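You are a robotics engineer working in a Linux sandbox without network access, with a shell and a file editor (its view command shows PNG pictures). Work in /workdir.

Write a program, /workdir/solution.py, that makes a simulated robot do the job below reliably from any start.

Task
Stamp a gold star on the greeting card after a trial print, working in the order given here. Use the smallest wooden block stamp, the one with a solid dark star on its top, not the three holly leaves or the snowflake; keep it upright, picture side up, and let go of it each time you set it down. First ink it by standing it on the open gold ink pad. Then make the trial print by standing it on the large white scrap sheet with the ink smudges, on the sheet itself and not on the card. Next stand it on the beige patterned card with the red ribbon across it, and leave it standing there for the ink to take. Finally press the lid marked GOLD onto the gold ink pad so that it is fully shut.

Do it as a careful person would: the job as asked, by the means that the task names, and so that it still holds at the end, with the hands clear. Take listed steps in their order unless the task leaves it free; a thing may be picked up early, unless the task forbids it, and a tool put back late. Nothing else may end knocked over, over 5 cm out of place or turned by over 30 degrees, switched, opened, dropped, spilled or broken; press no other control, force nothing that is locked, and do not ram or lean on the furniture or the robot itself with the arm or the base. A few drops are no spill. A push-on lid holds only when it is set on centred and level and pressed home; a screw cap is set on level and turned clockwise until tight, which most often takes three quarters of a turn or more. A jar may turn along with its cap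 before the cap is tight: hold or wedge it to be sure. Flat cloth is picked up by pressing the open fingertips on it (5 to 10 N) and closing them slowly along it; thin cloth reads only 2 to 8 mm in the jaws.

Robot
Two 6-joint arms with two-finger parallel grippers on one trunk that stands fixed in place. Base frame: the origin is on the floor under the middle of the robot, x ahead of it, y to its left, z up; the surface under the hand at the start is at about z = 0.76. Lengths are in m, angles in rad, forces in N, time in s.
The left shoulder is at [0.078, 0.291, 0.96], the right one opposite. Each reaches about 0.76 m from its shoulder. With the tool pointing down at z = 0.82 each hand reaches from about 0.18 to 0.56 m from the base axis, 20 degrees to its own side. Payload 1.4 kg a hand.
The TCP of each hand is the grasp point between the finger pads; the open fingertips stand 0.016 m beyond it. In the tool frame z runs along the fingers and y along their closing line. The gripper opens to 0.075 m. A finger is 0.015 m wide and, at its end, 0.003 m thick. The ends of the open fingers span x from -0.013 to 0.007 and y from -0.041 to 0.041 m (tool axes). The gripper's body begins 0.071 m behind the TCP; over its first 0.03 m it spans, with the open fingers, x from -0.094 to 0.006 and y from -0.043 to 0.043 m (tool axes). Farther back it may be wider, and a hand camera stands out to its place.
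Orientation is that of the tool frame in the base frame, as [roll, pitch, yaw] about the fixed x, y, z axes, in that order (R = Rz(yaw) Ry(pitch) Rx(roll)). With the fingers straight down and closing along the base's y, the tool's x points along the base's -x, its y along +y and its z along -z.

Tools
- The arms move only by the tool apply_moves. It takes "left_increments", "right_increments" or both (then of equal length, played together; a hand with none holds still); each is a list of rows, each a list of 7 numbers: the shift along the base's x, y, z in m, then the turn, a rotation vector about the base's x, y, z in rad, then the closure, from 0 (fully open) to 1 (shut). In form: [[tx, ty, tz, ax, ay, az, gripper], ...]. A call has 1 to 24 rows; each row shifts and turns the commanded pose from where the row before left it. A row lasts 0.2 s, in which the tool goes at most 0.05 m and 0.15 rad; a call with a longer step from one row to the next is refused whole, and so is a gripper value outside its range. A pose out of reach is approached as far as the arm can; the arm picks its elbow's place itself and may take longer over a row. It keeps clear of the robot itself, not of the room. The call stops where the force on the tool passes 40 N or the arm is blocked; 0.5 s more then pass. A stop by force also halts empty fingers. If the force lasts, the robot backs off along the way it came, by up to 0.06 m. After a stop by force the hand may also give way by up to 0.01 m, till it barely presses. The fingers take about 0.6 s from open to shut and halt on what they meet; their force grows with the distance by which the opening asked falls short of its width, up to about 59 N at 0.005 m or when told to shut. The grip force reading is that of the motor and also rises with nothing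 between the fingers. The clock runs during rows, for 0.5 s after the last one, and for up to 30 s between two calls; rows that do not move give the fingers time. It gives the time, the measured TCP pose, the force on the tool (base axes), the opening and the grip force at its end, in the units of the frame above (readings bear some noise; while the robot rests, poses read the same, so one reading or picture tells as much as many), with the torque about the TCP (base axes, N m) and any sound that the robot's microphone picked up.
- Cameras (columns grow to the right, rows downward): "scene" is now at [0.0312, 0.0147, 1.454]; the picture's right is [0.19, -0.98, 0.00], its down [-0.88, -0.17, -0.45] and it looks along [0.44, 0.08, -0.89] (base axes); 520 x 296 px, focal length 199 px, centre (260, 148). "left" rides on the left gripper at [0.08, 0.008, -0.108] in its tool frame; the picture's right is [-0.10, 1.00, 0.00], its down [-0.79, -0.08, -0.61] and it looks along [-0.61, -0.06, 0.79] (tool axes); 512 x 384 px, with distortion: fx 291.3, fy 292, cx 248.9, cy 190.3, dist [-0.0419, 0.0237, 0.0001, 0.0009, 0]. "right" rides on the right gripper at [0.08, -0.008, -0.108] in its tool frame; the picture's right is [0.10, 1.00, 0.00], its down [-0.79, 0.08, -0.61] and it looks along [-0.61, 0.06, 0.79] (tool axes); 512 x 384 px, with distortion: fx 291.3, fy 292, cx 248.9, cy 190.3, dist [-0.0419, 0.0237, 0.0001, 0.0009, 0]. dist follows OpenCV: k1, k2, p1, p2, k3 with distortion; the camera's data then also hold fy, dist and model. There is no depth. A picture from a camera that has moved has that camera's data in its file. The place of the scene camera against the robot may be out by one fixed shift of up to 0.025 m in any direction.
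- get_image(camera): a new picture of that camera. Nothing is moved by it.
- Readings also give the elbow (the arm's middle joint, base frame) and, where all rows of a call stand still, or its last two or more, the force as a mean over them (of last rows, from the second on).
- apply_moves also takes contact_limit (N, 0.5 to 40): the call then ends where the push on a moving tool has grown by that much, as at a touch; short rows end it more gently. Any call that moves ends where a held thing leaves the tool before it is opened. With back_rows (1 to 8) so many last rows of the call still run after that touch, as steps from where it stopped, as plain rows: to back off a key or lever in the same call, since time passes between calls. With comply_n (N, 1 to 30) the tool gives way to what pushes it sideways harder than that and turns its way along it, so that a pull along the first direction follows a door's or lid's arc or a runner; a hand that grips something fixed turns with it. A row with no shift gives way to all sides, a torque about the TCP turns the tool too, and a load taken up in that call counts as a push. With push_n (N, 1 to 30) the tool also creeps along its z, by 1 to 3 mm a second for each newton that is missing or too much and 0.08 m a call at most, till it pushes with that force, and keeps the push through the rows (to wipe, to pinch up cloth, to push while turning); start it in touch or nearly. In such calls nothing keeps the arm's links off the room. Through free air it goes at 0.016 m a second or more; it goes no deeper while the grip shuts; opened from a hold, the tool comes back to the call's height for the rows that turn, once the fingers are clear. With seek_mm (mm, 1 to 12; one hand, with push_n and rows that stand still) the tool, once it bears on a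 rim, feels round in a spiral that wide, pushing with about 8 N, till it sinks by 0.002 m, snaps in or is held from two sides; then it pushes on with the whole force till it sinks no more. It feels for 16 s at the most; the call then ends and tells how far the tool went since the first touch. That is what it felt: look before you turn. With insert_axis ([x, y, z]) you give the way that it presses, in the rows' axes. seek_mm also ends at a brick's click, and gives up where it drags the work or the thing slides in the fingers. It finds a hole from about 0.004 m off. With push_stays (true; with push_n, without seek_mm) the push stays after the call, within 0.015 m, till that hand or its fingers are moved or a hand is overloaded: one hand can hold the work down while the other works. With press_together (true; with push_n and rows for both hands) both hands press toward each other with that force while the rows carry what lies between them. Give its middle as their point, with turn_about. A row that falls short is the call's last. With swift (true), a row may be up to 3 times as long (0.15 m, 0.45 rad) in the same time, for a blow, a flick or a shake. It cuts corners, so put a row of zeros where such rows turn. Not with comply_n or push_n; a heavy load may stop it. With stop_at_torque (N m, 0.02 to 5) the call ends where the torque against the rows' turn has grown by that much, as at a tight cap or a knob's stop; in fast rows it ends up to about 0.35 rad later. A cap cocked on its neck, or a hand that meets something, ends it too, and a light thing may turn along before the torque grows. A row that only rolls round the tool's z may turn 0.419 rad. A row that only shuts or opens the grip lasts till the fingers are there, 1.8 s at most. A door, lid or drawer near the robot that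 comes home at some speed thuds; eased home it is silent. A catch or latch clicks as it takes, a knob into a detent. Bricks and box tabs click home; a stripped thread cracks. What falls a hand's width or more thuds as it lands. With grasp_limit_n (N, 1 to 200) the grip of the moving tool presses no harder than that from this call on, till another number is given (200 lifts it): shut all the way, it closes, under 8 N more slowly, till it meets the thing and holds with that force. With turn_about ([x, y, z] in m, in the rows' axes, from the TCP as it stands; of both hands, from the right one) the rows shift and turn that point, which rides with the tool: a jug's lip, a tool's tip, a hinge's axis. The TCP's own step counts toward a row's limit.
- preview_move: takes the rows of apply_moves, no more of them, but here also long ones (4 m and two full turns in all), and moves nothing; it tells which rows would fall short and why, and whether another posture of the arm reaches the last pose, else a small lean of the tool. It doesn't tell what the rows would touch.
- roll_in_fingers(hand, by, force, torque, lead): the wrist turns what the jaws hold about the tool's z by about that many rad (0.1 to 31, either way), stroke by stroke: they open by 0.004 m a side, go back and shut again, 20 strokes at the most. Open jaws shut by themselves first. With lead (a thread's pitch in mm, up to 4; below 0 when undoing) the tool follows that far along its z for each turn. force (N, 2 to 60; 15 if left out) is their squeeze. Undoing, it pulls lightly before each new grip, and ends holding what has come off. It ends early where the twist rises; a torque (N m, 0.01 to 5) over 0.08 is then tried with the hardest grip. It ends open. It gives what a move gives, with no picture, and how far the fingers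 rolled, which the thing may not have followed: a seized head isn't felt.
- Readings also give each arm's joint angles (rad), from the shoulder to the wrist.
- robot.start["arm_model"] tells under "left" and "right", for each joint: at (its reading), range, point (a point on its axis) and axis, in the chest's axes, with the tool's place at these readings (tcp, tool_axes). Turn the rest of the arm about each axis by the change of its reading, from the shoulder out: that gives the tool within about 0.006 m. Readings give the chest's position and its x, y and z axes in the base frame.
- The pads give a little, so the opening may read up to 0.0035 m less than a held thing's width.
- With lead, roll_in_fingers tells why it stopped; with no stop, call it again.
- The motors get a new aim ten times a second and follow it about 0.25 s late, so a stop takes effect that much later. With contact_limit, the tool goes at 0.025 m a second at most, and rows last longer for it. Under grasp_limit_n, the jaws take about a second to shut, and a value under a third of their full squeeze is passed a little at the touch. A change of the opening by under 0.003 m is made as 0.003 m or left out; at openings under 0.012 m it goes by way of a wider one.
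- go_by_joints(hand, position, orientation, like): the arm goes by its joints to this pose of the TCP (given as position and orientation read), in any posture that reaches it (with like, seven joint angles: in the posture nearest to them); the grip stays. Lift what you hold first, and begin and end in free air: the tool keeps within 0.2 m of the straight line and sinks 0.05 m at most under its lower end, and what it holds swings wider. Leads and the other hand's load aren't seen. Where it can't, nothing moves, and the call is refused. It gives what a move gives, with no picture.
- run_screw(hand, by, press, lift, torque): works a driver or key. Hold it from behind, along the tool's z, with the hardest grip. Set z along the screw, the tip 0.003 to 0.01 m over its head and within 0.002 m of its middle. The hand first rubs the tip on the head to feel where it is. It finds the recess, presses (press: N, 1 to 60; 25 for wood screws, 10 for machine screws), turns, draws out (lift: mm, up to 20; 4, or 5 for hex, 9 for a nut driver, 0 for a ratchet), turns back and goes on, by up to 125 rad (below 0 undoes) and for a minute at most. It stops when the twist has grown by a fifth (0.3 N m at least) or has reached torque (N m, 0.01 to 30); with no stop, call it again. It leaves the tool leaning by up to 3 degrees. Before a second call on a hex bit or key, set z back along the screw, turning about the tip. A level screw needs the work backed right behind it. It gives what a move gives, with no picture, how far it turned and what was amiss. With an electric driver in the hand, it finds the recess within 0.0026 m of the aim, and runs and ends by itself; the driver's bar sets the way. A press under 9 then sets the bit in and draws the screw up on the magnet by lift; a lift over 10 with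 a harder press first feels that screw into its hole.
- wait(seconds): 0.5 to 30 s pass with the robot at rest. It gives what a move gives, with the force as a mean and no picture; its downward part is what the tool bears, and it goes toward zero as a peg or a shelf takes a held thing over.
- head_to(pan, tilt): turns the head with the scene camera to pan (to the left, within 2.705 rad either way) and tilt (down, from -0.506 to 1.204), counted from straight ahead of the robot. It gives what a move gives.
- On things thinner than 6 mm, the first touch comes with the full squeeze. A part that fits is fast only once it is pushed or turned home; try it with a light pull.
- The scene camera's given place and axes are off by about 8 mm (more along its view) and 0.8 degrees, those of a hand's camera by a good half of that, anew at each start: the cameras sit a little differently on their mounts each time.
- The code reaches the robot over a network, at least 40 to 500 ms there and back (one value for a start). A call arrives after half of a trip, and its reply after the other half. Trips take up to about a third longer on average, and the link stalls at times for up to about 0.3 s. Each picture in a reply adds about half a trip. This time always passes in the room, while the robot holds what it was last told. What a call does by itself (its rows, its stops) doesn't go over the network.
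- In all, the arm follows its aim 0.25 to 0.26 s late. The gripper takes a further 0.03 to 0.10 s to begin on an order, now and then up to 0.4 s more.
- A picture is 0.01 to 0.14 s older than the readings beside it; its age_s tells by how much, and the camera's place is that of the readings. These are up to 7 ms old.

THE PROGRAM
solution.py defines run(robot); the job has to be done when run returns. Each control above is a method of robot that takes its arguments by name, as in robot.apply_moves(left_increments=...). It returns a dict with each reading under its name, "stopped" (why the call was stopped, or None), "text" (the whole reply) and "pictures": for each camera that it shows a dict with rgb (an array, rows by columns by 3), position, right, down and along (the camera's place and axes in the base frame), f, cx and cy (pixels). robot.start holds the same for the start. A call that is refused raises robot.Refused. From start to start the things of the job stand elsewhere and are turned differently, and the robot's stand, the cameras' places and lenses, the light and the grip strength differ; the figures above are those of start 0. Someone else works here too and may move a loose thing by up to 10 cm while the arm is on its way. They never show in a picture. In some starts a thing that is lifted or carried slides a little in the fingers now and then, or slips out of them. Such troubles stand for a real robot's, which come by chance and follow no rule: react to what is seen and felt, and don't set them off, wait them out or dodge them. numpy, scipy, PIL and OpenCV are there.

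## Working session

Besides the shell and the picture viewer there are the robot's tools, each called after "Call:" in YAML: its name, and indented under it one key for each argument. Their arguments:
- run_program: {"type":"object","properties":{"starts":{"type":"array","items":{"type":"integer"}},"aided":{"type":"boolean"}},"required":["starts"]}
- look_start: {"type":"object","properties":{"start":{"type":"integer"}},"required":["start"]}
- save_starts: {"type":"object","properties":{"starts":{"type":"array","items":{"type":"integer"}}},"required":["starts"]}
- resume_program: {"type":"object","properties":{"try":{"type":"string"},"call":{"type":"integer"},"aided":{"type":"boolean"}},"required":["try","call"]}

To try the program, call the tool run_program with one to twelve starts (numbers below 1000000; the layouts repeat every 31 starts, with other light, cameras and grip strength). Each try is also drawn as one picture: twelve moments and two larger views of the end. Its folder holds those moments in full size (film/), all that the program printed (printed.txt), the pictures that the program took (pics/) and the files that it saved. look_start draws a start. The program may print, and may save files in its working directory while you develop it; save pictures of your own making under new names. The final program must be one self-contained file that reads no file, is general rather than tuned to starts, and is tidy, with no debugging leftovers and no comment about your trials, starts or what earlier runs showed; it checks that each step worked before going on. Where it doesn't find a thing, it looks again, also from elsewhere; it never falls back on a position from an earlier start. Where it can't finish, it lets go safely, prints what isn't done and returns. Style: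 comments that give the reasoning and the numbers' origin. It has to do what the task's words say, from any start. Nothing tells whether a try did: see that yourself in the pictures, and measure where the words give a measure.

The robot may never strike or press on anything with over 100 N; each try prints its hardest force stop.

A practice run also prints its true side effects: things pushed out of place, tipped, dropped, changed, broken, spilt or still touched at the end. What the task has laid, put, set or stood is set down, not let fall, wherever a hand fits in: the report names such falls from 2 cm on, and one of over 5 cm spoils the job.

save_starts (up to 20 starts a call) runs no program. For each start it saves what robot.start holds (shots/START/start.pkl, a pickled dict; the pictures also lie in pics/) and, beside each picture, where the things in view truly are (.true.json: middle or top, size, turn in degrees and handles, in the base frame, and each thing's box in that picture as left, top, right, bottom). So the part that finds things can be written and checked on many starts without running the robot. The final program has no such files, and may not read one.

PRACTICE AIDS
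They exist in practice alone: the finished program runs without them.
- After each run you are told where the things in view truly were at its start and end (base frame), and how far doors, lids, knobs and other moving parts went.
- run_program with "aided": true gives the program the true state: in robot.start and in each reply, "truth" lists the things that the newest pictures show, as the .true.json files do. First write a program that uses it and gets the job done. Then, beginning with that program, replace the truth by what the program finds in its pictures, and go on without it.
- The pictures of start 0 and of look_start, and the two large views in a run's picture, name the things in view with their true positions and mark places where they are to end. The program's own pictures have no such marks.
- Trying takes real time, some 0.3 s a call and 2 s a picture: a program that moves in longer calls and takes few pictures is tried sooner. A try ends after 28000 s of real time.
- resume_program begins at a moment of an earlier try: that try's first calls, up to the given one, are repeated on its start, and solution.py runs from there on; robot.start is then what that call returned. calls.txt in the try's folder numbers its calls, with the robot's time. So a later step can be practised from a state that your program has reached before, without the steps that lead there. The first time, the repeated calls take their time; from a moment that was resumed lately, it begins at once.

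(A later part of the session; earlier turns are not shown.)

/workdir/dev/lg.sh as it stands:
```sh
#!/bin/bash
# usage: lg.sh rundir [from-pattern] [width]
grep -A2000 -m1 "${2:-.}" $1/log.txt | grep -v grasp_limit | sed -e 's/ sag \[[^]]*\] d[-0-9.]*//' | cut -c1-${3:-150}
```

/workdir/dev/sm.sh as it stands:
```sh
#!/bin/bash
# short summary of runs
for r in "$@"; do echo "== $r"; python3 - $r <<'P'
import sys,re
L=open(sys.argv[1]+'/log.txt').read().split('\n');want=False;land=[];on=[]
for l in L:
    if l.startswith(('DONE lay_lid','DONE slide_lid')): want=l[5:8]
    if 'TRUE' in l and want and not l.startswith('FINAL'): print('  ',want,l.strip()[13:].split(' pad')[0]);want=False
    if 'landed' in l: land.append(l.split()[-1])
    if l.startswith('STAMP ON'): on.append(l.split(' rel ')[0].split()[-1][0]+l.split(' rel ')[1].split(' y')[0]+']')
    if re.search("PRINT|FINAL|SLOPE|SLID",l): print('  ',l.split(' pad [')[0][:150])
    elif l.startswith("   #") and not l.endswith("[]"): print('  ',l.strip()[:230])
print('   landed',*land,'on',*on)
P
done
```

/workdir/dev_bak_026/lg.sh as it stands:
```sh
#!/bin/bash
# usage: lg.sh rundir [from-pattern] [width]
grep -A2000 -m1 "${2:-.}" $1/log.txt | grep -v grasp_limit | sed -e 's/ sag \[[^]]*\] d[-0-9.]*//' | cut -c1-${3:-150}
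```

Call:
run_program:
  starts: [19,20,21,23,25,26,27,28]
  aided: true

```text
start 19: the program ran to its end; ended at 391 s after 229 calls; force stops 0; side effects: none; picture: runs/039_start19/film.png
truly, at the start (base frame, m): star stamp middle [0.331, -0.117, 0.772], turned 58.0 degrees; gold ink pad middle [0.422, -0.089, 0.768], turned 8.0 degrees; scrap card sheet middle [0.354, 0.196, 0.76], turned 88.0 degrees; acetate card front middle [0.355, 0.232, 0.761], turned 43.0 degrees; gold ink pad lid middle [0.32, -0.02, 0.766], turned 90.0 degrees; gold border sticker middle [0.497, 0.234, 0.761], turned 108.0 degrees; red ink pad lid middle [0.285, -0.27, 0.773], turned 92.0 degrees; red ink pad middle [0.285, -0.27, 0.768], turned 92.0 degrees; gem sticker sheet middle [0.515, 0.238, 0.76], turned 108.0 degrees; holly stamp middle [0.54, 0.08, 0.772], turned 90.0 degrees; pearl sticker sheet middle [0.5, 0.308, 0.76], turned 80.0 degrees; navy eraser block middle [0.307, 0.42, 0.77], turned 76.0 degrees; white foam tape roll middle [0.336, 0.431, 0.782], turned 77.0 degrees; grey sanding block middle [0.419, 0.42, 0.78], turned 78.0 degrees; square stamp block middle [0.56, -0.015, 0.766], turned 81.0 degrees; brown ink pad lid middle [0.3, -0.365, 0.773], turned 178.0 degrees
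truly, at the end (base frame, m): star stamp middle [0.355, 0.233, 0.773], turned 75.0 degrees; gold ink pad middle [0.422, -0.093, 0.768], turned 9.0 degrees; scrap card sheet middle [0.354, 0.197, 0.76], turned 88.0 degrees; acetate card front middle [0.355, 0.232, 0.761], turned 43.0 degrees; navy eraser block middle [0.307, 0.42, 0.77], turned 76.0 degrees; white foam tape roll middle [0.336, 0.431, 0.782], turned 77.0 degrees; brown ink pad lid middle [0.3, -0.365, 0.773], turned 178.0 degrees; brown ink pad middle [0.3, -0.365, 0.768], turned 178.0 degrees; clear plastic tray middle [0.379, 0.438, 0.775], turned 76.0 degrees; seal press lever middle [0.348, 0.655, 0.83], turned to 24.0 degrees (shut 24.0, open 0.0); black foam stamping mat middle [0.394, 0.435, 0.77], turned 77.0 degrees; red ink pad lid middle [0.285, -0.27, 0.773], turned 92.0 degrees; red ink pad middle [0.285, -0.27, 0.768], turned 92.0 degrees; embossing machine crank middle [0.475, -0.406, 0.906], turned to 0.0 degrees (shut 0.0, open 360.0); grey sanding block middle [0.419, 0.42, 0.78], turned 78.0 degrees; seal press middle [0.352, 0.655, 0.777], turned 90.0 degrees
truly, parts that move: embossing machine crank turns from 0 (shut) to 360 (open) degrees: 0 at the start, 0 to 0 on the way, 0 at the end; stamping platform lid turns from 0 (shut) to 115 (open) degrees: -0.2 at the start, -0.2 to -0.2 on the way, -0.2 at the end; seal press lever turns from 24 (shut) to 0 (open) degrees: 24 at the start, 24 to 24 on the way, 24 at the end
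Beginning again: the gold ink pad keeps out of sight.
Done: the stamp stands on the card and the ink pad is shut.

start 20: the program ran to its end; ended at 565 s after 270 calls; force stops 0; side effects: none; picture: runs/039_start20/film.png
truly, at the start (base frame, m): star stamp middle [0.434, -0.187, 0.772], turned 92.0 degrees; gold ink pad middle [0.501, -0.059, 0.768], turned -75.0 degrees; scrap card sheet middle [0.404, 0.146, 0.76], turned 88.0 degrees; acetate card front middle [0.405, 0.181, 0.761], turned 43.0 degrees; gold ink pad lid middle [0.37, -0.07, 0.766], turned 90.0 degrees; red ink pad lid middle [0.335, -0.32, 0.773], turned 92.0 degrees; red ink pad middle [0.335, -0.32, 0.768], turned 92.0 degrees; navy eraser block middle [0.357, 0.37, 0.77], turned 76.0 degrees; gold border sticker middle [0.547, 0.184, 0.761], turned 108.0 degrees; white foam tape roll middle [0.386, 0.381, 0.782], turned 77.0 degrees; gem sticker sheet middle [0.565, 0.188, 0.76], turned 108.0 degrees; brown ink pad lid middle [0.35, -0.415, 0.773], turned 178.0 degrees; brown ink pad middle [0.35, -0.415, 0.768], turned 178.0 degrees; grey sanding block middle [0.469, 0.37, 0.78], turned 78.0 degrees; pearl sticker sheet middle [0.551, 0.257, 0.76], turned 80.0 degrees; clear plastic tray middle [0.43, 0.387, 0.775], turned 76.0 degrees
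truly, at the end (base frame, m): star stamp middle [0.407, 0.181, 0.773], turned 165.0 degrees; scrap card sheet middle [0.404, 0.147, 0.76], turned 88.0 degrees; acetate card front middle [0.405, 0.182, 0.761], turned 43.0 degrees; brown ink pad lid middle [0.35, -0.415, 0.773], turned 178.0 degrees; brown ink pad middle [0.35, -0.415, 0.768], turned 178.0 degrees; red ink pad lid middle [0.335, -0.32, 0.773], turned 92.0 degrees; red ink pad middle [0.335, -0.32, 0.768], turned 92.0 degrees; seal press lever middle [0.398, 0.605, 0.83], turned to 24.0 degrees (shut 24.0, open 0.0); navy eraser block middle [0.357, 0.37, 0.77], turned 76.0 degrees; white foam tape roll middle [0.386, 0.381, 0.782], turned 77.0 degrees; seal press middle [0.402, 0.605, 0.777], turned 90.0 degrees; embossing machine crank middle [0.525, -0.456, 0.906], turned to 0.0 degrees (shut 0.0, open 360.0); clear plastic tray middle [0.43, 0.387, 0.775], turned 76.0 degrees; black foam stamping mat middle [0.445, 0.385, 0.77], turned 77.0 degrees; tag punch lever middle [0.402, 0.725, 0.835], turned to 24.0 degrees (shut 24.0, open 0.0); grey sanding block middle [0.469, 0.37, 0.78], turned 78.0 degrees
truly, parts that move: seal press lever turns from 24 (shut) to 0 (open) degrees: 24 at the start, 24 to 24 on the way, 24 at the end; tag punch lever turns from 24 (shut) to 0 (open) degrees: 24 at the start, 24 to 24 on the way, 24 at the end; stamping platform lid turns from 0 (shut) to 115 (open) degrees: -0.2 at the start, -0.2 to -0.2 on the way, -0.2 at the end; embossing machine crank turns from 0 (shut) to 360 (open) degrees: 0 at the start, 0 to 0 on the way, 0 at the end
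Beginning again: the right arm fell short: out of reach.
Beginning again: the right arm fell short: out of reach.
Beginning again: the right arm fell short: out of reach.
Beginning again: the right arm fell short: out of reach.
Beginning again: the right arm fell short: out of reach.
Beginning again: the right arm fell short: out of reach.
Beginning again: the GOLD lid is no longer where it was.
Beginning again: the GOLD lid is out of reach for this grip.
Giving up, as it went wrong too often. Not done: shut the ink pad, see that the stamp is still on the card.

start 21: the program ran to its end; ended at 308 s after 188 calls; force stops 0; side effects: none; picture: runs/039_start21/film.png
truly, at the start (base frame, m): star stamp middle [0.401, -0.174, 0.772], turned -95.0 degrees; gold ink pad middle [0.542, -0.063, 0.768], turned 46.0 degrees; scrap card sheet middle [0.454, 0.146, 0.76], turned 88.0 degrees; acetate card front middle [0.455, 0.182, 0.761], turned 43.0 degrees; gold ink pad lid middle [0.42, -0.07, 0.766], turned 90.0 degrees; navy eraser block middle [0.407, 0.37, 0.77], turned 76.0 degrees; white foam tape roll middle [0.436, 0.382, 0.782], turned 77.0 degrees; gold border sticker middle [0.597, 0.184, 0.761], turned 108.0 degrees; red ink pad lid middle [0.385, -0.32, 0.773], turned 92.0 degrees; red ink pad middle [0.385, -0.32, 0.768], turned 92.0 degrees; grey sanding block middle [0.519, 0.37, 0.78], turned 78.0 degrees; clear plastic tray middle [0.479, 0.388, 0.775], turned 76.0 degrees; gem sticker sheet middle [0.615, 0.188, 0.76], turned 108.0 degrees; black foam stamping mat middle [0.494, 0.385, 0.77], turned 77.0 degrees; pearl sticker sheet middle [0.6, 0.258, 0.76], turned 80.0 degrees; holly stamp middle [0.64, 0.03,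 0.772], turned 90.0 degrees
truly, at the end (base frame, m): star stamp middle [0.457, 0.181, 0.773], turned -16.0 degrees; gold ink pad middle [0.54, -0.06, 0.768], turned 47.0 degrees; scrap card sheet middle [0.455, 0.147, 0.76], turned 88.0 degrees; acetate card front middle [0.456, 0.182, 0.761], turned 43.0 degrees; brown ink pad lid middle [0.4, -0.415, 0.773], turned 178.0 degrees; brown ink pad middle [0.4, -0.415, 0.768], turned 178.0 degrees; red ink pad lid middle [0.385, -0.32, 0.773], turned 92.0 degrees; navy eraser block middle [0.407, 0.37, 0.77], turned 76.0 degrees; red ink pad middle [0.385, -0.32, 0.768], turned 92.0 degrees; white foam tape roll middle [0.436, 0.382, 0.782], turned 77.0 degrees; seal press lever middle [0.448, 0.605, 0.83], turned to 24.0 degrees (shut 24.0, open 0.0); seal press middle [0.452, 0.605, 0.777], turned 90.0 degrees; clear plastic tray middle [0.479, 0.388, 0.775], turned 76.0 degrees; black foam stamping mat middle [0.494, 0.385, 0.77], turned 77.0 degrees; embossing machine crank middle [0.575, -0.456, 0.906], turned to 0.0 degrees (shut 0.0, open 360.0); grey sanding block middle [0.519, 0.37, 0.78], turned 78.0 degrees
truly, parts that move: stamping platform lid turns from 0 (shut) to 115 (open) degrees: -0.2 at the start, -0.2 to -0.2 on the way, -0.2 at the end; seal press lever turns from 24 (shut) to 0 (open) degrees: 24 at the start, 24 to 24 on the way, 24 at the end; tag punch lever turns from 24 (shut) to 0 (open) degrees: 24 at the start, 24 to 24 on the way, 24 at the end; embossing machine crank turns from 0 (shut) to 360 (open) degrees: 0 at the start, 0 to 0 on the way, 0 at the end
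Done: the stamp stands on the card and the ink pad is shut.

start 23: the program ran to its end; ended at 282 s after 171 calls; force stops 0; side effects: none; picture: runs/039_start23/film.png
truly, at the start (base frame, m): star stamp middle [0.407, -0.113, 0.772], turned 21.0 degrees; gold ink pad middle [0.425, -0.011, 0.768], turned 27.0 degrees; scrap card sheet middle [0.354, 0.196, 0.76], turned 88.0 degrees; acetate card front middle [0.355, 0.231, 0.761], turned 43.0 degrees; gold ink pad lid middle [0.32, -0.02, 0.766], turned 90.0 degrees; red ink pad lid middle [0.285, -0.27, 0.773], turned 92.0 degrees; gold border sticker middle [0.497, 0.234, 0.761], turned 108.0 degrees; red ink pad middle [0.285, -0.27, 0.768], turned 92.0 degrees; white foam tape roll middle [0.336, 0.431, 0.782], turned 77.0 degrees; navy eraser block middle [0.307, 0.42, 0.77], turned 76.0 degrees; gem sticker sheet middle [0.515, 0.238, 0.76], turned 108.0 degrees; pearl sticker sheet middle [0.501, 0.307, 0.76], turned 80.0 degrees; grey sanding block middle [0.419, 0.42, 0.78], turned 78.0 degrees; black foam stamping mat middle [0.395, 0.435, 0.77], turned 77.0 degrees; clear plastic tray middle [0.38, 0.437, 0.775], turned 76.0 degrees; stamping platform lid middle [0.52, -0.24, 0.78], turned to -0.2 degrees (shut 0.0, open 115.0)
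truly, at the end (base frame, m): star stamp middle [0.352, 0.232, 0.773], turned 73.0 degrees; gold ink pad middle [0.423, -0.02, 0.768], turned 27.0 degrees; scrap card sheet middle [0.354, 0.196, 0.76], turned 88.0 degrees; acetate card front middle [0.355, 0.231, 0.761], turned 43.0 degrees; white foam tape roll middle [0.336, 0.431, 0.782], turned 77.0 degrees; brown ink pad lid middle [0.3, -0.365, 0.773], turned 178.0 degrees; brown ink pad middle [0.3, -0.365, 0.768], turned 178.0 degrees; clear plastic tray middle [0.38, 0.437, 0.775], turned 76.0 degrees; black foam stamping mat middle [0.395, 0.435, 0.77], turned 77.0 degrees; red ink pad lid middle [0.285, -0.27, 0.773], turned 92.0 degrees; embossing machine crank middle [0.475, -0.406, 0.906], turned to 0.0 degrees (shut 0.0, open 360.0); grey sanding block middle [0.419, 0.42, 0.78], turned 78.0 degrees; seal press lever middle [0.348, 0.655, 0.83], turned to 24.0 degrees (shut 24.0, open 0.0); red ink pad middle [0.285, -0.27, 0.768], turned 92.0 degrees; seal press middle [0.352, 0.655, 0.777], turned 90.0 degrees; embossing machine roller middle [0.475, -0.545, 0.824], turned to 0.0 degrees (shut 0.0, open 360.0)
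truly, parts that move: stamping platform lid turns from 0 (shut) to 115 (open) degrees: -0.2 at the start, -0.2 to -0.2 on the way, -0.2 at the end; embossing machine crank turns from 0 (shut) to 360 (open) degrees: 0 at the start, 0 to 0 on the way, 0 at the end; seal press lever turns from 24 (shut) to 0 (open) degrees: 24 at the start, 24 to 24 on the way, 24 at the end; embossing machine roller turns from 0 (shut) to 360 (open) degrees: 0 at the start, 0 to 0 on the way, 0 at the end
Done: the stamp stands on the card and the ink pad is shut.

start 25: the program ran to its end; ended at 301 s after 173 calls; force stops 0; side effects: none; picture: runs/039_start25/film.png
truly, at the start (base frame, m): star stamp middle [0.432, -0.172, 0.772], turned -57.0 degrees; gold ink pad middle [0.48, -0.07, 0.768], turned 90.0 degrees; scrap card sheet middle [0.404, 0.146, 0.76], turned 88.0 degrees; acetate card front middle [0.405, 0.181, 0.761], turned 43.0 degrees; gold ink pad lid middle [0.37, -0.07, 0.766], turned 90.0 degrees; red ink pad lid middle [0.335, -0.32, 0.773], turned 92.0 degrees; red ink pad middle [0.335, -0.32, 0.768], turned 92.0 degrees; gold border sticker middle [0.547, 0.184, 0.761], turned 108.0 degrees; gem sticker sheet middle [0.565, 0.188, 0.76], turned 108.0 degrees; navy eraser block middle [0.357, 0.37, 0.77], turned 76.0 degrees; pearl sticker sheet middle [0.551, 0.257, 0.76], turned 80.0 degrees; white foam tape roll middle [0.386, 0.381, 0.782], turned 77.0 degrees; grey sanding block middle [0.469, 0.37, 0.78], turned 78.0 degrees; stamping platform lid middle [0.57, -0.29, 0.78], turned to -0.2 degrees (shut 0.0, open 115.0); brown ink pad lid middle [0.35, -0.415, 0.773], turned 178.0 degrees; greeting cling stamp middle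 [0.575, -0.29, 0.775], turned 90.0 degrees
truly, at the end (base frame, m): star stamp middle [0.404, 0.182, 0.773], turned -22.0 degrees; gold ink pad middle [0.468, -0.073, 0.768], turned 90.0 degrees; scrap card sheet middle [0.404, 0.146, 0.76], turned 88.0 degrees; acetate card front middle [0.405, 0.181, 0.761], turned 43.0 degrees; brown ink pad lid middle [0.35, -0.415, 0.773], turned 178.0 degrees; brown ink pad middle [0.35, -0.415, 0.768], turned 178.0 degrees; navy eraser block middle [0.357, 0.37, 0.77], turned 76.0 degrees; red ink pad lid middle [0.335, -0.32, 0.773], turned 92.0 degrees; white foam tape roll middle [0.386, 0.381, 0.782], turned 77.0 degrees; red ink pad middle [0.335, -0.32, 0.768], turned 92.0 degrees; seal press lever middle [0.398, 0.605, 0.83], turned to 24.0 degrees (shut 24.0, open 0.0); clear plastic tray middle [0.43, 0.387, 0.775], turned 76.0 degrees; seal press middle [0.402, 0.605, 0.777], turned 90.0 degrees; black foam stamping mat middle [0.445, 0.385, 0.77], turned 77.0 degrees; embossing machine crank middle [0.525, -0.456, 0.906], turned to 0.0 degrees (shut 0.0, open 360.0); grey sanding block middle [0.469, 0.37, 0.78], turned 78.0 degrees
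truly, parts that move: stamping platform lid turns from 0 (shut) to 115 (open) degrees: -0.2 at the start, -0.2 to -0.2 on the way, -0.2 at the end; embossing machine crank turns from 0 (shut) to 360 (open) degrees: 0 at the start, 0 to 0 on the way, 0 at the end; seal press lever turns from 24 (shut) to 0 (open) degrees: 24 at the start, 24 to 24 on the way, 24 at the end; tag punch lever turns from 24 (shut) to 0 (open) degrees: 24 at the start, 24 to 24 on the way, 24 at the end
Done: the stamp stands on the card and the ink pad is shut.

start 26: the program ran to its end; ended at 308 s after 166 calls; force stops 0; side effects: none; picture: runs/039_start26/film.png
truly, at the start (base frame, m): star stamp middle [0.461, -0.168, 0.772], turned 169.0 degrees; gold ink pad middle [0.494, -0.072, 0.768], turned 47.0 degrees; scrap card sheet middle [0.404, 0.146, 0.76], turned 88.0 degrees; acetate card front middle [0.405, 0.181, 0.761], turned 43.0 degrees; brown ink pad lid middle [0.35, -0.415, 0.773], turned 178.0 degrees; brown ink pad middle [0.35, -0.415, 0.768], turned 178.0 degrees; red ink pad lid middle [0.335, -0.32, 0.773], turned 92.0 degrees; red ink pad middle [0.335, -0.32, 0.768], turned 92.0 degrees; embossing machine crank middle [0.525, -0.456, 0.906], turned to 0.0 degrees (shut 0.0, open 360.0); gold ink pad lid middle [0.37, -0.07, 0.766], turned 90.0 degrees; navy eraser block middle [0.357, 0.37, 0.77], turned 76.0 degrees; gold border sticker middle [0.547, 0.184, 0.761], turned 108.0 degrees; white foam tape roll middle [0.386, 0.381, 0.782], turned 77.0 degrees; gem sticker sheet middle [0.565, 0.188, 0.76], turned 108.0 degrees; embossing machine roller middle [0.525, -0.595, 0.824], turned to 0.0 degrees (shut 0.0, open 360.0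); embossing machine middle [0.525, -0.595, 0.849], turned 90.0 degrees
truly, at the end (base frame, m): star stamp middle [0.407, 0.183, 0.773], turned -111.0 degrees; gold ink pad middle [0.491, -0.07, 0.768], turned 47.0 degrees; scrap card sheet middle [0.405, 0.147, 0.76], turned 88.0 degrees; acetate card front middle [0.405, 0.182, 0.761], turned 43.0 degrees; brown ink pad lid middle [0.35, -0.415, 0.773], turned 178.0 degrees; brown ink pad middle [0.35, -0.415, 0.768], turned 178.0 degrees; red ink pad lid middle [0.335, -0.32, 0.773], turned 92.0 degrees; navy eraser block middle [0.357, 0.37, 0.77], turned 76.0 degrees; red ink pad middle [0.335, -0.32, 0.768], turned 92.0 degrees; white foam tape roll middle [0.386, 0.381, 0.782], turned 77.0 degrees; seal press lever middle [0.398, 0.605, 0.83], turned to 24.0 degrees (shut 24.0, open 0.0); seal press middle [0.402, 0.605, 0.777], turned 90.0 degrees; clear plastic tray middle [0.43, 0.387, 0.775], turned 76.0 degrees; embossing machine crank middle [0.525, -0.456, 0.906], turned to 0.0 degrees (shut 0.0, open 360.0); black foam stamping mat middle [0.445, 0.385, 0.77], turned 77.0 degrees; grey sanding block middle [0.469, 0.37, 0.78], turned 78.0 degrees
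truly, parts that move: embossing machine crank turns from 0 (shut) to 360 (open) degrees: 0 at the start, 0 to 0 on the way, 0 at the end; embossing machine roller turns from 0 (shut) to 360 (open) degrees: 0 at the start, 0 to 0 on the way, 0 at the end; seal press lever turns from 24 (shut) to 0 (open) degrees: 24 at the start, 24 to 24 on the way, 24 at the end; stamping platform lid turns from 0 (shut) to 115 (open) degrees: -0.2 at the start, -0.2 to -0.2 on the way, -0.2 at the end; tag punch lever turns from 24 (shut) to 0 (open) degrees: 24 at the start, 24 to 24 on the way, 24 at the end
Done: the stamp stands on the card and the ink pad is shut.

start 27: the program ran to its end; ended at 329 s after 185 calls; force stops 0; side effects: none; picture: runs/039_start27/film.png
truly, at the start (base frame, m): star stamp middle [0.548, -0.125, 0.772], turned -39.0 degrees; gold ink pad middle [0.477, -0.036, 0.768], turned -12.0 degrees; scrap card sheet middle [0.404, 0.196, 0.76], turned 88.0 degrees; acetate card front middle [0.405, 0.231, 0.761], turned 43.0 degrees; embossing machine crank middle [0.525, -0.406, 0.906], turned to 0.0 degrees (shut 0.0, open 360.0); brown ink pad lid middle [0.35, -0.365, 0.773], turned 178.0 degrees; embossing machine roller middle [0.525, -0.545, 0.824], turned to 0.0 degrees (shut 0.0, open 360.0); brown ink pad middle [0.35, -0.365, 0.768], turned 178.0 degrees; embossing machine middle [0.525, -0.545, 0.849], turned 90.0 degrees; gold border sticker middle [0.547, 0.234, 0.761], turned 108.0 degrees; gem sticker sheet middle [0.565, 0.238, 0.76], turned 108.0 degrees; navy eraser block middle [0.357, 0.42, 0.77], turned 76.0 degrees; white foam tape roll middle [0.386, 0.431, 0.782], turned 77.0 degrees; pearl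 sticker sheet middle [0.551, 0.307, 0.76], turned 80.0 degrees; red ink pad lid middle [0.335, -0.27, 0.773], turned 92.0 degrees; grey sanding block middle [0.469, 0.42, 0.78], turned 78.0 degrees
truly, at the end (base frame, m): star stamp middle [0.405, 0.231, 0.773], turned -11.0 degrees; gold ink pad middle [0.476, -0.038, 0.768], turned -12.0 degrees; scrap card sheet middle [0.404, 0.197, 0.76], turned 88.0 degrees; acetate card front middle [0.405, 0.232, 0.761], turned 43.0 degrees; navy eraser block middle [0.357, 0.42, 0.77], turned 76.0 degrees; brown ink pad lid middle [0.35, -0.365, 0.773], turned 178.0 degrees; brown ink pad middle [0.35, -0.365, 0.768], turned 178.0 degrees; white foam tape roll middle [0.386, 0.431, 0.782], turned 77.0 degrees; red ink pad lid middle [0.335, -0.27, 0.773], turned 92.0 degrees; seal press lever middle [0.398, 0.655, 0.83], turned to 24.0 degrees (shut 24.0, open 0.0); red ink pad middle [0.335, -0.27, 0.768], turned 92.0 degrees; clear plastic tray middle [0.43, 0.437, 0.775], turned 76.0 degrees; black foam stamping mat middle [0.445, 0.435, 0.77], turned 77.0 degrees; embossing machine crank middle [0.525, -0.406, 0.906], turned to 0.0 degrees (shut 0.0, open 360.0); grey sanding block middle [0.469, 0.42, 0.78], turned 78.0 degrees; seal press middle [0.402, 0.655, 0.777], turned 90.0 degrees
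truly, parts that move: embossing machine crank turns from 0 (shut) to 360 (open) degrees: 0 at the start, 0 to 0 on the way, 0 at the end; embossing machine roller turns from 0 (shut) to 360 (open) degrees: 0 at the start, 0 to 0 on the way, 0 at the end; stamping platform lid turns from 0 (shut) to 115 (open) degrees: -0.2 at the start, -0.2 to -0.2 on the way, -0.2 at the end; seal press lever turns from 24 (shut) to 0 (open) degrees: 24 at the start, 24 to 24 on the way, 24 at the end
Done: the stamp stands on the card and the ink pad is shut.

start 28: the program ran to its end; ended at 282 s after 168 calls; force stops 0; side effects: none; picture: runs/039_start28/film.png
truly, at the start (base frame, m): star stamp middle [0.499, -0.176, 0.772], turned -1.0 degrees; gold ink pad middle [0.501, -0.081, 0.768], turned 28.0 degrees; scrap card sheet middle [0.404, 0.146, 0.76], turned 88.0 degrees; acetate card front middle [0.405, 0.181, 0.761], turned 43.0 degrees; brown ink pad lid middle [0.35, -0.415, 0.773], turned 178.0 degrees; brown ink pad middle [0.35, -0.415, 0.768], turned 178.0 degrees; embossing machine crank middle [0.525, -0.456, 0.906], turned to 0.0 degrees (shut 0.0, open 360.0); embossing machine roller middle [0.525, -0.595, 0.824], turned to 0.0 degrees (shut 0.0, open 360.0); embossing machine middle [0.525, -0.595, 0.849], turned 90.0 degrees; gold border sticker middle [0.547, 0.184, 0.761], turned 108.0 degrees; red ink pad lid middle [0.335, -0.32, 0.773], turned 92.0 degrees; navy eraser block middle [0.357, 0.37, 0.77], turned 76.0 degrees; white foam tape roll middle [0.386, 0.381, 0.782], turned 77.0 degrees; red ink pad middle [0.335, -0.32, 0.768], turned 92.0 degrees; gem sticker sheet middle [0.565, 0.188, 0.76], turned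 108.0 degrees; pearl sticker sheet middle [0.551, 0.257, 0.76], turned 80.0 degrees
truly, at the end (base frame, m): star stamp middle [0.404, 0.181, 0.773], turned 73.0 degrees; gold ink pad middle [0.503, -0.082, 0.768], turned 28.0 degrees; scrap card sheet middle [0.404, 0.146, 0.76], turned 88.0 degrees; acetate card front middle [0.405, 0.181, 0.761], turned 43.0 degrees; brown ink pad lid middle [0.35, -0.415, 0.773], turned 178.0 degrees; brown ink pad middle [0.35, -0.415, 0.768], turned 178.0 degrees; navy eraser block middle [0.357, 0.37, 0.77], turned 76.0 degrees; white foam tape roll middle [0.386, 0.381, 0.782], turned 77.0 degrees; red ink pad lid middle [0.335, -0.32, 0.773], turned 92.0 degrees; seal press lever middle [0.398, 0.605, 0.83], turned to 24.0 degrees (shut 24.0, open 0.0); red ink pad middle [0.335, -0.32, 0.768], turned 92.0 degrees; clear plastic tray middle [0.43, 0.387, 0.775], turned 76.0 degrees; seal press middle [0.402, 0.605, 0.777], turned 90.0 degrees; black foam stamping mat middle [0.445, 0.385, 0.77], turned 77.0 degrees; embossing machine crank middle [0.525, -0.456, 0.906], turned to 0.0 degrees (shut 0.0, open 360.0); grey sanding block middle [0.469, 0.37, 0.78], turned 78.0 degrees
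truly, parts that move: embossing machine crank turns from 0 (shut) to 360 (open) degrees: 0 at the start, 0 to 0 on the way, 0 at the end; embossing machine roller turns from 0 (shut) to 360 (open) degrees: 0 at the start, 0 to 0 on the way, 0 at the end; seal press lever turns from 24 (shut) to 0 (open) degrees: 24 at the start, 24 to 24 on the way, 24 at the end; stamping platform lid turns from 0 (shut) to 115 (open) degrees: -0.2 at the start, -0.2 to -0.2 on the way, -0.2 at the end; tag punch lever turns from 24 (shut) to 0 (open) degrees: 24 at the start, 24 to 24 on the way, 24 at the end
Done: the stamp stands on the card and the ink pad is shut.
```

```bash
cd /workdir && dev/sm.sh runs/039_* | grep -v "PRINT Done" | grep -v "^   SL" | cut -c1-120 | grep -v "fell short"; dev/lg.sh runs/039_start20 "PLAN the GOLD" 330 | sed -e 's/hold \[[^]]*\]//' | grep -v TRUE| head -32
```

```text
== runs/039_start19
   PRINT Beginning again: the gold ink pad keeps out of sight.
   lay [5.2 3.7] dyaw 0 tilt 4 z [0.767, 0.787]
   sli [-1.   0.1] dyaw -1 tilt 0 z [0.769, 0.781]
   #216 t=368.7 {} [417.2 -84.6 793.1] [-2.6, 0.5, 14.6] 0.0 ['heard: snap']
   FINAL TRUE lid-pad [0. 0.] dyaw -1 tilt 0 z [0.767, 0.779]
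   landed 17.8 7.4 1.5 1.1 on T[-1.6 -2.3 15.7] T[1.6 1.5 0.8] T[-0.0 1.1 1.3] T[1.0 0.9 1.0]
== runs/039_start20
   lay [ 2.9 -0.8] dyaw 0 tilt 2 z [0.768, 0.783]
   sli [0. 0.] dyaw 0 tilt 0 z [0.769, 0.781]
   #160 t=319.6 {} [501.4 -48.9 841.9] [1.5, 0.0, -0.5] 0.0 ['right hand out of reach, approached as far as the arm can:
   #165 t=336.8 {} [493.4 -60.4 863.8] [-2.9, -0.7, 0.9] 0.0199 ['right hand out of reach, approached as far as the arm 
   sli [-5.1  0.3] dyaw 0 tilt 3 z [0.767, 0.783]
   #219 t=421.1 {} [498.4 -29.5 836.6] [-0.8, -1.0, 0.0] 0.0 ['right hand out of reach, approached as far as the arm can
   #224 t=429.6 {} [489.2 -36.3 852. ] [0.3, 1.4, 0.5] 0.0199 ['right hand out of reach, approached as far as the arm ca
   #225 t=431.2 {} [485.7 -37.6 849.1] [-2.8, -1.3, -0.6] 0.0199 ['right hand out of reach, approached as far as the arm
   #226 t=433.6 {} [483.3 -40.6 859. ] [-5.0, -2.9, 1.8] 0.0199 ['right hand out of reach, approached as far as the arm 
   #229 t=443.3 {} [488.1 -52.  888.2] [7.6, 4.3, 0.9] 0.0199 ['right hand out of reach, approached as far as the arm ca
   #232 t=456.9 {} [495.9 -54.6 864.7] [3.6, 1.9, 0.4] 0.0199 ["right hand out of reach, approached as far as the arm ca
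   #235 t=468.7 {} [498.6 -44.2 883.9] [-6.9, -3.8, -0.7] 0.0199 ["right hand out of reach, approached as far as the arm
   PRINT Beginning again: the GOLD lid is no longer where it was.
   PRINT Beginning again: the GOLD lid is out of reach for this grip.
   PRINT Giving up, as it went wrong too often. Not done: shut the ink pad, see that the stamp is still on the card.
   landed 15.7 3.5 3.1 on T[-0.6 2.9 15.8] T[-0.3 0.5 0.3] T[1.0 -1.3 1.3]
== runs/039_start21
   lay [ 4.9 -1. ] dyaw 0 tilt 3 z [0.767, 0.783]
   sli [-0.7  0.7] dyaw -1 tilt 0 z [0.769, 0.781]
   #175 t=286.8 {} [536.9 -60.6 798.3] [4.4, 0.7, 10.9] 0.0 ['heard: snap']
   FINAL TRUE lid-pad [0. 0.] dyaw -1 tilt 0 z [0.767, 0.779]
   landed 17.0 2.0 1.6 on T[-0.3 0.4 16.2] T[1.4 0.3 0.6] T[0.8 -1.8 0.9] T[2.0 -2.0 1.1]
== runs/039_start23
   lay [ 3.  -2.9] dyaw -1 tilt 4 z [0.767, 0.787]
   sli [0. 0.] dyaw 0 tilt 0 z [0.769, 0.781]
   #158 t=259.7 {} [419.   -8.3 795.3] [-6.5, -2.2, 11.5] 0.0 ['heard: snap']
   FINAL TRUE lid-pad [0. 0.] dyaw 0 tilt 0 z [0.767, 0.779]
   landed 18.3 3.8 0.3 on T[0.2 0.1 15.7] T[-0.3 -0.2 0.4] T[-1.5 3.3 1.2] T[-0.4 3.1 1.0]
== runs/039_start25
   lay [0. 0.] dyaw 0 tilt 0 z [0.769, 0.781]
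   sli [0. 0.] dyaw 0 tilt 0 z [0.769, 0.781]
   #160 t=279.0 {} [476.2 -63.  796.7] [-0.2, -1.2, 13.5] 0.0 ['heard: snap']
   FINAL TRUE lid-pad [0. 0.] dyaw -1 tilt 0 z [0.767, 0.779]
   landed 17.9 3.9 2.0 on T[1.0 -0.0 15.6] T[-0.8 -2.4 0.1] T[-0.0 1.5 1.0] T[1.2 1.4 1.0]
== runs/039_start26
   lay [-0.7 -0.7] dyaw 0 tilt 0 z [0.769, 0.781]
   sli [0. 0.] dyaw 0 tilt 0 z [0.769, 0.781]
   #153 t=284.4 {} [492.6 -64.4 797.2] [-4.3, -4.1, 10.8] 0.0 ['heard: snap']
   FINAL TRUE lid-pad [0. 0.] dyaw 0 tilt 0 z [0.767, 0.779]
   landed 16.2 3.8 2.8 on T[-1.3 -0.6 15.7] T[0.4 1.7 0.3] T[2.1 -0.1 1.1] T[2.8 -0.4 1.3]
== runs/039_start27
   lay [3.3 3.7] dyaw 1 tilt 4 z [0.767, 0.787]
   sli [0. 0.] dyaw 1 tilt 0 z [0.769, 0.781]
   #172 t=307.5 {} [475.7 -33.7 794.2] [-0.3, 1.0, 12.0] 0.0 ['heard: snap']
   FINAL TRUE lid-pad [0. 0.] dyaw 0 tilt 0 z [0.767, 0.779]
   landed 15.7 4.1 1.3 on T[0.5 1.7 16.3] T[-1.8 -1.9 0.3] T[-0.4 0.4 1.3] T[0.9 0.2 1.0]
== runs/039_start28
   lay [-0.5 -0.9] dyaw 0 tilt 0 z [0.769, 0.781]
   sli [0. 0.] dyaw 0 tilt 0 z [0.769, 0.781]
   #155 t=260.6 {} [505.2 -91.1 794.3] [1.2, -1.8, 11.9] 0.0 ['heard: snap']
   FINAL TRUE lid-pad [0. 0.] dyaw 0 tilt 0 z [0.767, 0.779]
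   landed 18.2 4.4 2.4 on T[2.1 0.4 15.7] T[1.2 1.9 0.5] T[-0.4 0.8 1.0] T[0.7 0.4 1.0]
PLAN the GOLD lid -> the gold ink pad: right lean -0.15 take 89 set -76 fwd 0.010
 #125 r tips [368.6 -79.8  49.9] h89 OK Lid [369.2 -69.3 0.0 y89.5 t0.0] q[1.0, 1.0, 0.77, 0.68] 
  closed in 0.050 off [0.5 0.5 2.9]
 #127 r tips [369.1 -80.   26.9] h89 OK Lid [368.4 -69.9 0.0 y89.3 t0.0] q[1.0, 1.0, 0.79, 0.68] 
  closed in 0.022 off [-0.8  0.1 -2.1]
  closed in 0.000 off [-0.6 -0.2 -1.3]
 #130 r tips [369.2 -79.8   2.9] h89 OK  load [369.3 -69.3 0.0 y89.3 t0.1]  q[0.94, 0.76, 0.79, 0.68]
 #134 r tips [502.  -71.2  36.4] h-75 OK Pad [501.3 -57.6 -0.3 y104.3 t0.3] q[0.98, 0.33, 0.45, 0.59, 0.89, 1.0, 0.86] load [504.7 -80.7 26.5 y-75.5 t4.1]  q[0.93, 0.86, 0.85, 0.7]
 #136 r tips [504.3 -68.9  48.4] h-76 OK Pad [501.1 -57.5 -0.2 y104.5 t0.4] q[1.0, 0.35, 0.47, 0.61, 0.89, 1.0, 0.87] load [507.1 -79.3 39.0 y-75.7 t0.3]  q[0.92, 0.86, 0.84, 0.69]
  closed in 0.031 off [-0.5 -0.3 -1.3]
 #138 r tips [502.3 -70.   39.5] h-75 OK Pad [501.5 -57.7 -0.1 y104.5 t0.5] q[1.0, 0.36, 0.47, 0.59, 0.9, 1.0, 0.88] load [505.1 -80.3 30.2 y-75.5 t0.4]  q[0.91, 0.86, 0.85, 0.69]
  closed in 0.026 off [2.  0.5 2.7]
DONE lay_lid
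 #144 r tips [497.8 -49.9  20.5] h-75 OK Lid [500.7 -60.4 9.4 y-75.7 t1.8] q[1.0, 1.0, 0.82, 0.69] 
 #146 r tips [497.  -50.7  11.5] h-76 OK Lid [501.6 -60.0 10.5 y-75.6 t1.8] q[0.97, 0.86, 0.83, 0.69] 
  closed in 0.009 off [0.8 0.1 1.4]
DONE pinch_lid
SLOPE 0.032 side -0.004
 #152 r tips [500.8 -49.4  15.2] h-76 OK Lid [501.5 -60.4 10.5 y-75.7 t1.7] q[0.95, 0.93, 0.84, 0.69] 
  closed in 0.000 off [-1.8 -1.3 -0.8]
DONE slide_lid
SLID
 #158 r tips [499.3 -40.7  57.4] h-75 OK Lid [501.0 -51.6 9.2 y-75.7 t0.4] q[1.0, 1.0, 0.75, 0.67] 
   #160 t=319.6 {} [501.4 -48.9 841.9] [1.5, 0.0, -0.5] 0.0 ['right hand out of reach, approached as far as the arm can: row 13 (row 13: joint 4 at its end (1 is at the shoulder); short by 0.007 m and 0.105 rad)']
PRINT Beginning again: the right arm fell short: out of reach.
DONE recover
 #164 r tips [500.7 -53.5 108.2] h30 OK Lid [501.9 -52.7 9.1 y-76.0 t0.4] q[1.0, 0.98, 0.77, 0.67] 
PLAN the GOLD lid -> the gold ink pad: right lean -0.30 take -76 set -76 fwd 0.000
   #165 t=336.8 {} [493.4 -60.4 863.8] [-2.9, -0.7, 0.9] 0.0199 ['right hand out of reach, approached as far as the arm can: row 18 (row 18: joint 4 at its end (1 is at the shoulder); short by 0.004 m and 0.052 rad)']
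PRINT Beginning again: the right arm fell short: out of reach.
DONE recover
 #167 r tips [501.  -53.1 106.9] h29 OK Lid [502.2 -53.9 8.9 y-76.3 t0.5] q[1.0, 0.98, 0.76, 0.67] 
```

```bash
cd /workdir && dev/lg.sh runs/039_start20 "#167" 300 | sed -e 's/hold \[[^]]*\]//' -e 's/right hand out of reach, approached as far as the arm can//' -e 's/ dyaw.*z / /' | grep -v "closed in\|DONE rec" | head -90; dev/lg.sh runs/039_start19 "PLAN the GOLD" 200 | sed -e 's/hold \[[^]]*\]//' | head -16
```

```text
 #167 r tips [501.  -53.1 106.9] h29 OK Lid [502.2 -53.9 8.9 y-76.3 t0.5] q[1.0, 0.98, 0.76, 0.67] 
        TRUE lid-pad [0. 0.] [0.769, 0.781] pad [0.502, -0.054] -75.0
PLAN the GOLD lid -> the gold ink pad: right lean -0.30 take -76 set -76 fwd 0.025
 #172 r tips [493.2 -31.   66. ] h-70 OK Lid [500.8 -52.2 9.4 y-75.8 t0.4] q[1.0, 1.0, 0.78, 0.68] 
        TRUE lid-pad [0. 0.] [0.769, 0.781] pad [0.502, -0.054] -75.0
 #174 r tips [493.  -29.5  64.5] h-70 OK Lid [501.1 -52.1 9.0 y-75.8 t0.4] q[1.0, 1.0, 0.78, 0.68] 
        TRUE lid-pad [0. 0.] [0.769, 0.781] pad [0.502, -0.054] -75.0
 #176 r tips [492.1 -28.6  61.8] h-70 OK Lid [500.9 -52.0 8.7 y-75.8 t0.6] q[1.0, 1.0, 0.78, 0.68] 
        TRUE lid-pad [0. 0.] [0.769, 0.781] pad [0.502, -0.054] -75.0
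 #178 r tips [493.6 -29.   61.9] h-70 OK Lid [501.2 -52.1 8.7 y-75.8 t0.5] q[1.0, 1.0, 0.77, 0.68] 
        TRUE lid-pad [0. 0.] [0.769, 0.781] pad [0.502, -0.054] -75.0
 #180 r tips [494.1 -28.1  62.8] h-71 OK Lid [501.3 -52.2 9.0 y-75.8 t0.3] q[1.0, 1.0, 0.76, 0.68] 
        TRUE lid-pad [0. 0.] [0.769, 0.781] pad [0.502, -0.054] -75.0
 #182 r tips [494.6 -29.1  62.7] h-71 OK Lid [501.3 -51.8 8.8 y-75.8 t0.4] q[1.0, 1.0, 0.76, 0.68] 
        TRUE lid-pad [0. 0.] [0.769, 0.781] pad [0.502, -0.054] -75.0
 #184 r tips [493.5 -28.2  34.2] h-72 OK Lid [500.9 -51.4 8.6 y-75.7 t0.4] q[1.0, 0.91, 0.75, 0.67] 
        TRUE lid-pad [0. 0.] [0.769, 0.781] pad [0.502, -0.054] -75.0
 #186 r tips [495.1 -26.8  33.6] h-72 OK Lid [501.2 -51.2 9.2 y-75.6 t0.5] q[1.0, 0.87, 0.74, 0.67] 
        TRUE lid-pad [0. 0.] [0.769, 0.781] pad [0.502, -0.054] -75.0
 #188 r tips [492.9 -27.6  34.7] h-72 OK Lid [500.8 -51.3 9.3 y-75.7 t0.5] q[1.0, 0.88, 0.75, 0.67] 
        TRUE lid-pad [0. 0.] [0.769, 0.781] pad [0.502, -0.054] -75.0
 #190 r tips [493.5 -27.7  34.9] h-73 OK Lid [501.2 -51.6 9.3 y-75.7 t0.5] q[1.0, 0.88, 0.75, 0.67] 
        TRUE lid-pad [0. 0.] [0.769, 0.781] pad [0.502, -0.054] -75.0
 #192 r tips [496.1 -27.3  37.8] h-73 OK Lid [501.3 -52.2 9.3 y-75.7 t0.5] q[1.0, 0.92, 0.74, 0.67] 
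        TRUE lid-pad [0. 0.] [0.769, 0.781] pad [0.502, -0.054] -75.0
 #194 r tips [496.6 -26.4  39.6] h-73 OK Lid [500.8 -51.5 8.7 y-75.8 t0.7] q[1.0, 0.96, 0.74, 0.67] 
        TRUE lid-pad [0. 0.] [0.769, 0.781] pad [0.502, -0.054] -75.0
 #196 r tips [496.6 -26.5  40. ] h-74 OK Lid [500.9 -51.7 9.2 y-75.7 t0.5] q[1.0, 0.96, 0.73, 0.67] 
        TRUE lid-pad [0. 0.] [0.769, 0.781] pad [0.502, -0.054] -75.0
 #198 r tips [495.4 -27.1  10.1] h-74 OK Lid [501.1 -51.9 8.7 y-75.7 t0.5] q[1.0, 0.65, 0.69, 0.67] 
        TRUE lid-pad [0. 0.] [0.769, 0.781] pad [0.502, -0.054] -75.0
 #200 r tips [495.4 -27.7   7.8] h-75 OK Lid [501.8 -51.8 9.9 y-75.7 t0.4] q[1.0, 0.59, 0.67, 0.66] 
        TRUE lid-pad [0. 0.] [0.769, 0.781] pad [0.502, -0.054] -75.0
 #202 r tips [494.7 -27.7  10. ] h-75 OK Lid [501.3 -51.8 9.2 y-75.8 t0.6] q[1.0, 0.66, 0.68, 0.67] 
        TRUE lid-pad [0. 0.] [0.769, 0.781] pad [0.502, -0.054] -75.0
DONE pinch_lid
SLOPE 0.002 side 0.010
 #208 r tips [493.  -28.    6.2] h-75 OK Lid [502.5 -51.0 9.8 y-75.8 t0.2] q[1.0, 0.57, 0.64, 0.66] 
        TRUE lid-pad [0. 0.] [0.769, 0.781] pad [0.503, -0.054] -75.0
 #210 r tips [495.9 -28.4  11.8] h-76 OK Lid [502.1 -52.0 9.3 y-75.8 t0.7] q[1.0, 0.69, 0.67, 0.66] 
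        TRUE lid-pad [0. 0.] [0.769, 0.781] pad [0.502, -0.054] -75.0
DONE slide_lid
SLID
 #217 r tips [494.3 -21.5  55.3] h-75 OK Lid [501.4 -45.2 10.4 y-75.5 t2.5] q[1.0, 1.0, 0.7, 0.66] 
        TRUE lid-pad [-5.1  0.3] [0.767, 0.783] pad [0.503, -0.052] -75.0
   #219 t=421.1 {} [498.4 -29.5 836.6] [-0.8, -1.0, 0.0] 0.0 [': row 10 (row 10: joint 4 at its end (1 is at the shoulder); short by 0.003 m and 0.087 rad)']
PRINT Beginning again: the right arm fell short: out of reach.
   #224 t=429.6 {} [489.2 -36.3 852. ] [0.3, 1.4, 0.5] 0.0199 [': row 8 (row 8: joint 4 at its end (1 is at the shoulder); short by 0.003 m and 0.07 rad)']
   #225 t=431.2 {} [485.7 -37.6 849.1] [-2.8, -1.3, -0.6] 0.0199 [': row 3 (row 3: joint 4 at its end (1 is at the shoulder); short by 0.008 m and 0.017 rad)']
   #226 t=433.6 {} [483.3 -40.6 859. ] [-5.0, -2.9, 1.8] 0.0199 [': row 7 (row 7: joint 4 at its end (1 is at the shoulder); short by 0.004 m and 0.07 rad)']
 #228 r tips [484.7 -56.6 146.2] h-21 OK Lid [503.1 -47.1 9.0 y-76.1 t3.3] q[1.0, 0.87, 0.75, 0.66] 
        TRUE lid-pad [-2.8  4.3] [0.767, 0.783] pad [0.503, -0.052] -75.0
PLAN the GOLD lid -> the gold ink pad: right lean -0.30 take -76 set -76 fwd 0.010
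   #229 t=443.3 {} [488.1 -52.  888.2] [7.6, 4.3, 0.9] 0.0199 [': row 10 (row 10: joint 4 at its end (1 is at the shoulder); short by 0.003 m and 0.035 rad)']
PRINT Beginning again: the right arm fell short: out of reach.
 #231 r tips [503.7 -49.4 108.4] h29 OK Lid [502.8 -47.9 9.5 y-76.1 t2.8] q[0.97, 0.98, 0.76, 0.67] 
        TRUE lid-pad [1.6 4.9] [0.767, 0.783] pad [0.503, -0.052] -75.0
PLAN the GOLD lid -> the gold ink pad: right lean -0.30 take -76 set -76 fwd 0.000
   #232 t=456.9 {} [495.9 -54.6 864.7] [3.6, 1.9, 0.4] 0.0199 [": row 14 (row 14: the arm can't take that pose from this posture; short by 0.004 m and 0.052 rad)"]
PRINT Beginning again: the right arm fell short: out of reach.
 #234 r tips [503.4 -48.4 113.8] h29 OK Lid [502.5 -47.2 9.3 y-76.1 t2.8] q[0.98, 0.97, 0.76, 0.67] 
        TRUE lid-pad [1.5 4.9] [0.767, 0.783] pad [0.503, -0.052] -75.0
PLAN the GOLD lid -> the gold ink pad: right lean -0.30 take -76 set -76 fwd 0.025
   #235 t=468.7 {} [498.6 -44.2 883.9] [-6.9, -3.8, -0.7] 0.0199 [": row 13 (row 13: the arm can't take that pose from this posture; short by 0.004 m and 0.087 rad)"]
PRINT Beginning again: the right arm fell short: out of reach.
 #237 r tips [504.2 -52.3 101.5] h29 OK Lid [502.3 -47.9 9.6 y-76.0 t2.8] q[0.95, 0.99, 0.76, 0.67] 
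        TRUE lid-pad [1.5 4.9] [0.767, 0.783] pad [0.503, -0.052] -75.0
PLAN the GOLD lid -> the gold ink pad: left lean 0.52 take -76 set -76 fwd 0.025
 #245 l tips [494.1 -20.   60.3] h-76 MISS Lid [502.3 -47.9 9.6 y-76.0 t2.8] q[0.64, 0.53] 
        TRUE lid-pad [-5.1  0.2] [0.767, 0.783] pad [0.503, -0.052] -75.0
PRINT Beginning again: the GOLD lid is no longer where it was.
 #255 r tips [502.6 -49.3 110.3] h30 OK Lid [501.1 -45.7 8.9 y-75.8 t2.7] q[0.94, 0.98, 0.76, 0.67] 
        TRUE lid-pad [1.6 4.8] [0.767, 0.783] pad [0.503, -0.052] -75.0
PLAN the GOLD lid -> the gold ink pad: left lean 0.52 take -76 set -76 fwd 0.025
 #263 l tips [494.4 -19.9  66.2] h-76 OK Lid [518.9 -40.4 0.6 y-79.9 t5.2] q[0.9, 1.0, 0.15, 0.5] 
        TRUE lid-pad [-5.1  0.3] [0.767, 0.783] pad [0.503, -0.052] -75.0
PRINT Beginning again: the GOLD lid is out of reach for this grip.
PRINT Giving up, as it went wrong too often. Not done: shut the ink pad, see that the stamp is still on the card.
PLAN the GOLD lid -> the gold ink pad: right lean 0.00 take 86 set 3 fwd 0.010
 #120 r tips [313.3 -28.2  52.9] h85 OK Lid [315.0 -19.8 0.0 y85.5 t0.0] q[1.0, 1.0, 0.8, 0.68] 
  closed in 0.050 off [ 0.9 -1.6 -0.9]
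 #122 r tips [314.3 -30.4  24.6] h86 OK Lid [315.9 -20.2 0.0 y85.6 t0.0] q[1.0, 1.0, 0.82, 0.68] 
  closed in 0.022 off [ 0.8  0.2 -0.6]
  closed in 0.000 off [ 0.1 -0.1 -1.1]
 #125 r tips [314.7 -30.3   2.9] h86 OK  load [315.5 -20.1 0.4 y85.5 t0.0]  q[0.99, 0.84, 0.81, 0.69]
 #128 r tips [417.  -94.3  40.1] h4 MISS Pad [411.8 -95.2 -1.1 y3.4 t0.4] q[0.25, 0.68] load [427.1 -93.8 37.6 y3.4 t0.3]  q[0.98, 0.84, 0.82, 0.69]
 #130 r tips [417.7 -94.   40.5] h3 MISS Pad [411.8 -95.2 -1.1 y3.4 t0.4] q[0.23, 0.64] load [427.9 -93.4 38.0 y3.3 t0.3]  q[0.98, 0.84, 0.82, 0.69]
 #132 r tips [357.1 -98.5  39.2] h3 MISS Pad [411.8 -95.2 -1.1 y3.4 t0.4] q[0.18, 0.46] load [367.3 -97.9 36.7 y3.3 t0.4]  q[0.98, 0.84, 0.83, 0.69]
 #134 r tips [ 306.7 -101.    40.1] h3 OK Pad [412.1 -95.0 0.5 y3.4 t0.1] q[1.0, 0.25, 0.61, 0.64, 0.95, 1.0, 0.89] load [316.8 -100.4 37.7 y3.2 t0.3]  q[0.99, 0.84, 0.86, 0.69]
 #136 r tips [417.6 -95.1  41.2] h4 MISS Pad [412.1 -95.0 0.5 y3.4 t0.1] q[0.21, 0.66] load [427.8 -94.5 38.8 y3.6 t0.2]  q[0.98, 0.84, 0.82, 0.69]
 #138 r tips [417.9 -94.6  41.6] h4 MISS Pad [412.1 -95.0 0.5 y3.4 t0.1] q[0.22, 0.64] load [428.0 -93.9 39.2 y3.6 t0.3]  q[0.99, 0.84, 0.82, 0.69]
 #140 r tips [357.8 -99.6  38.7] h3 MISS Pad [412.1 -95.0 0.5 y3.4 t0.1] q[0.23, 0.72] load [368.0 -99.0 36.3 y3.3 t0.1]  q[0.99, 0.84, 0.84, 0.7]
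 #142 r tips [ 307.9 -103.5   41.6] h3 OK Pad [412.3 -94.9 0.6 y3.2 t0.1] q[1.0, 0.25, 0.6, 0.63, 0.95, 1.0, 0.89] load [318.1 -103.0 39.2 y3.3 t0.3]  q[0.99, 0.84, 0.84, 0.69]
 #144 r tips [417.5 -93.   41.1] h4 MISS Pad [412.3 -94.9 0.6 y3.2 t0.1] q[0.22, 0.66] load [427.7 -92.4 38.7 y3.4 t0.1]  q[0.99, 0.84, 0.81, 0.7]
```

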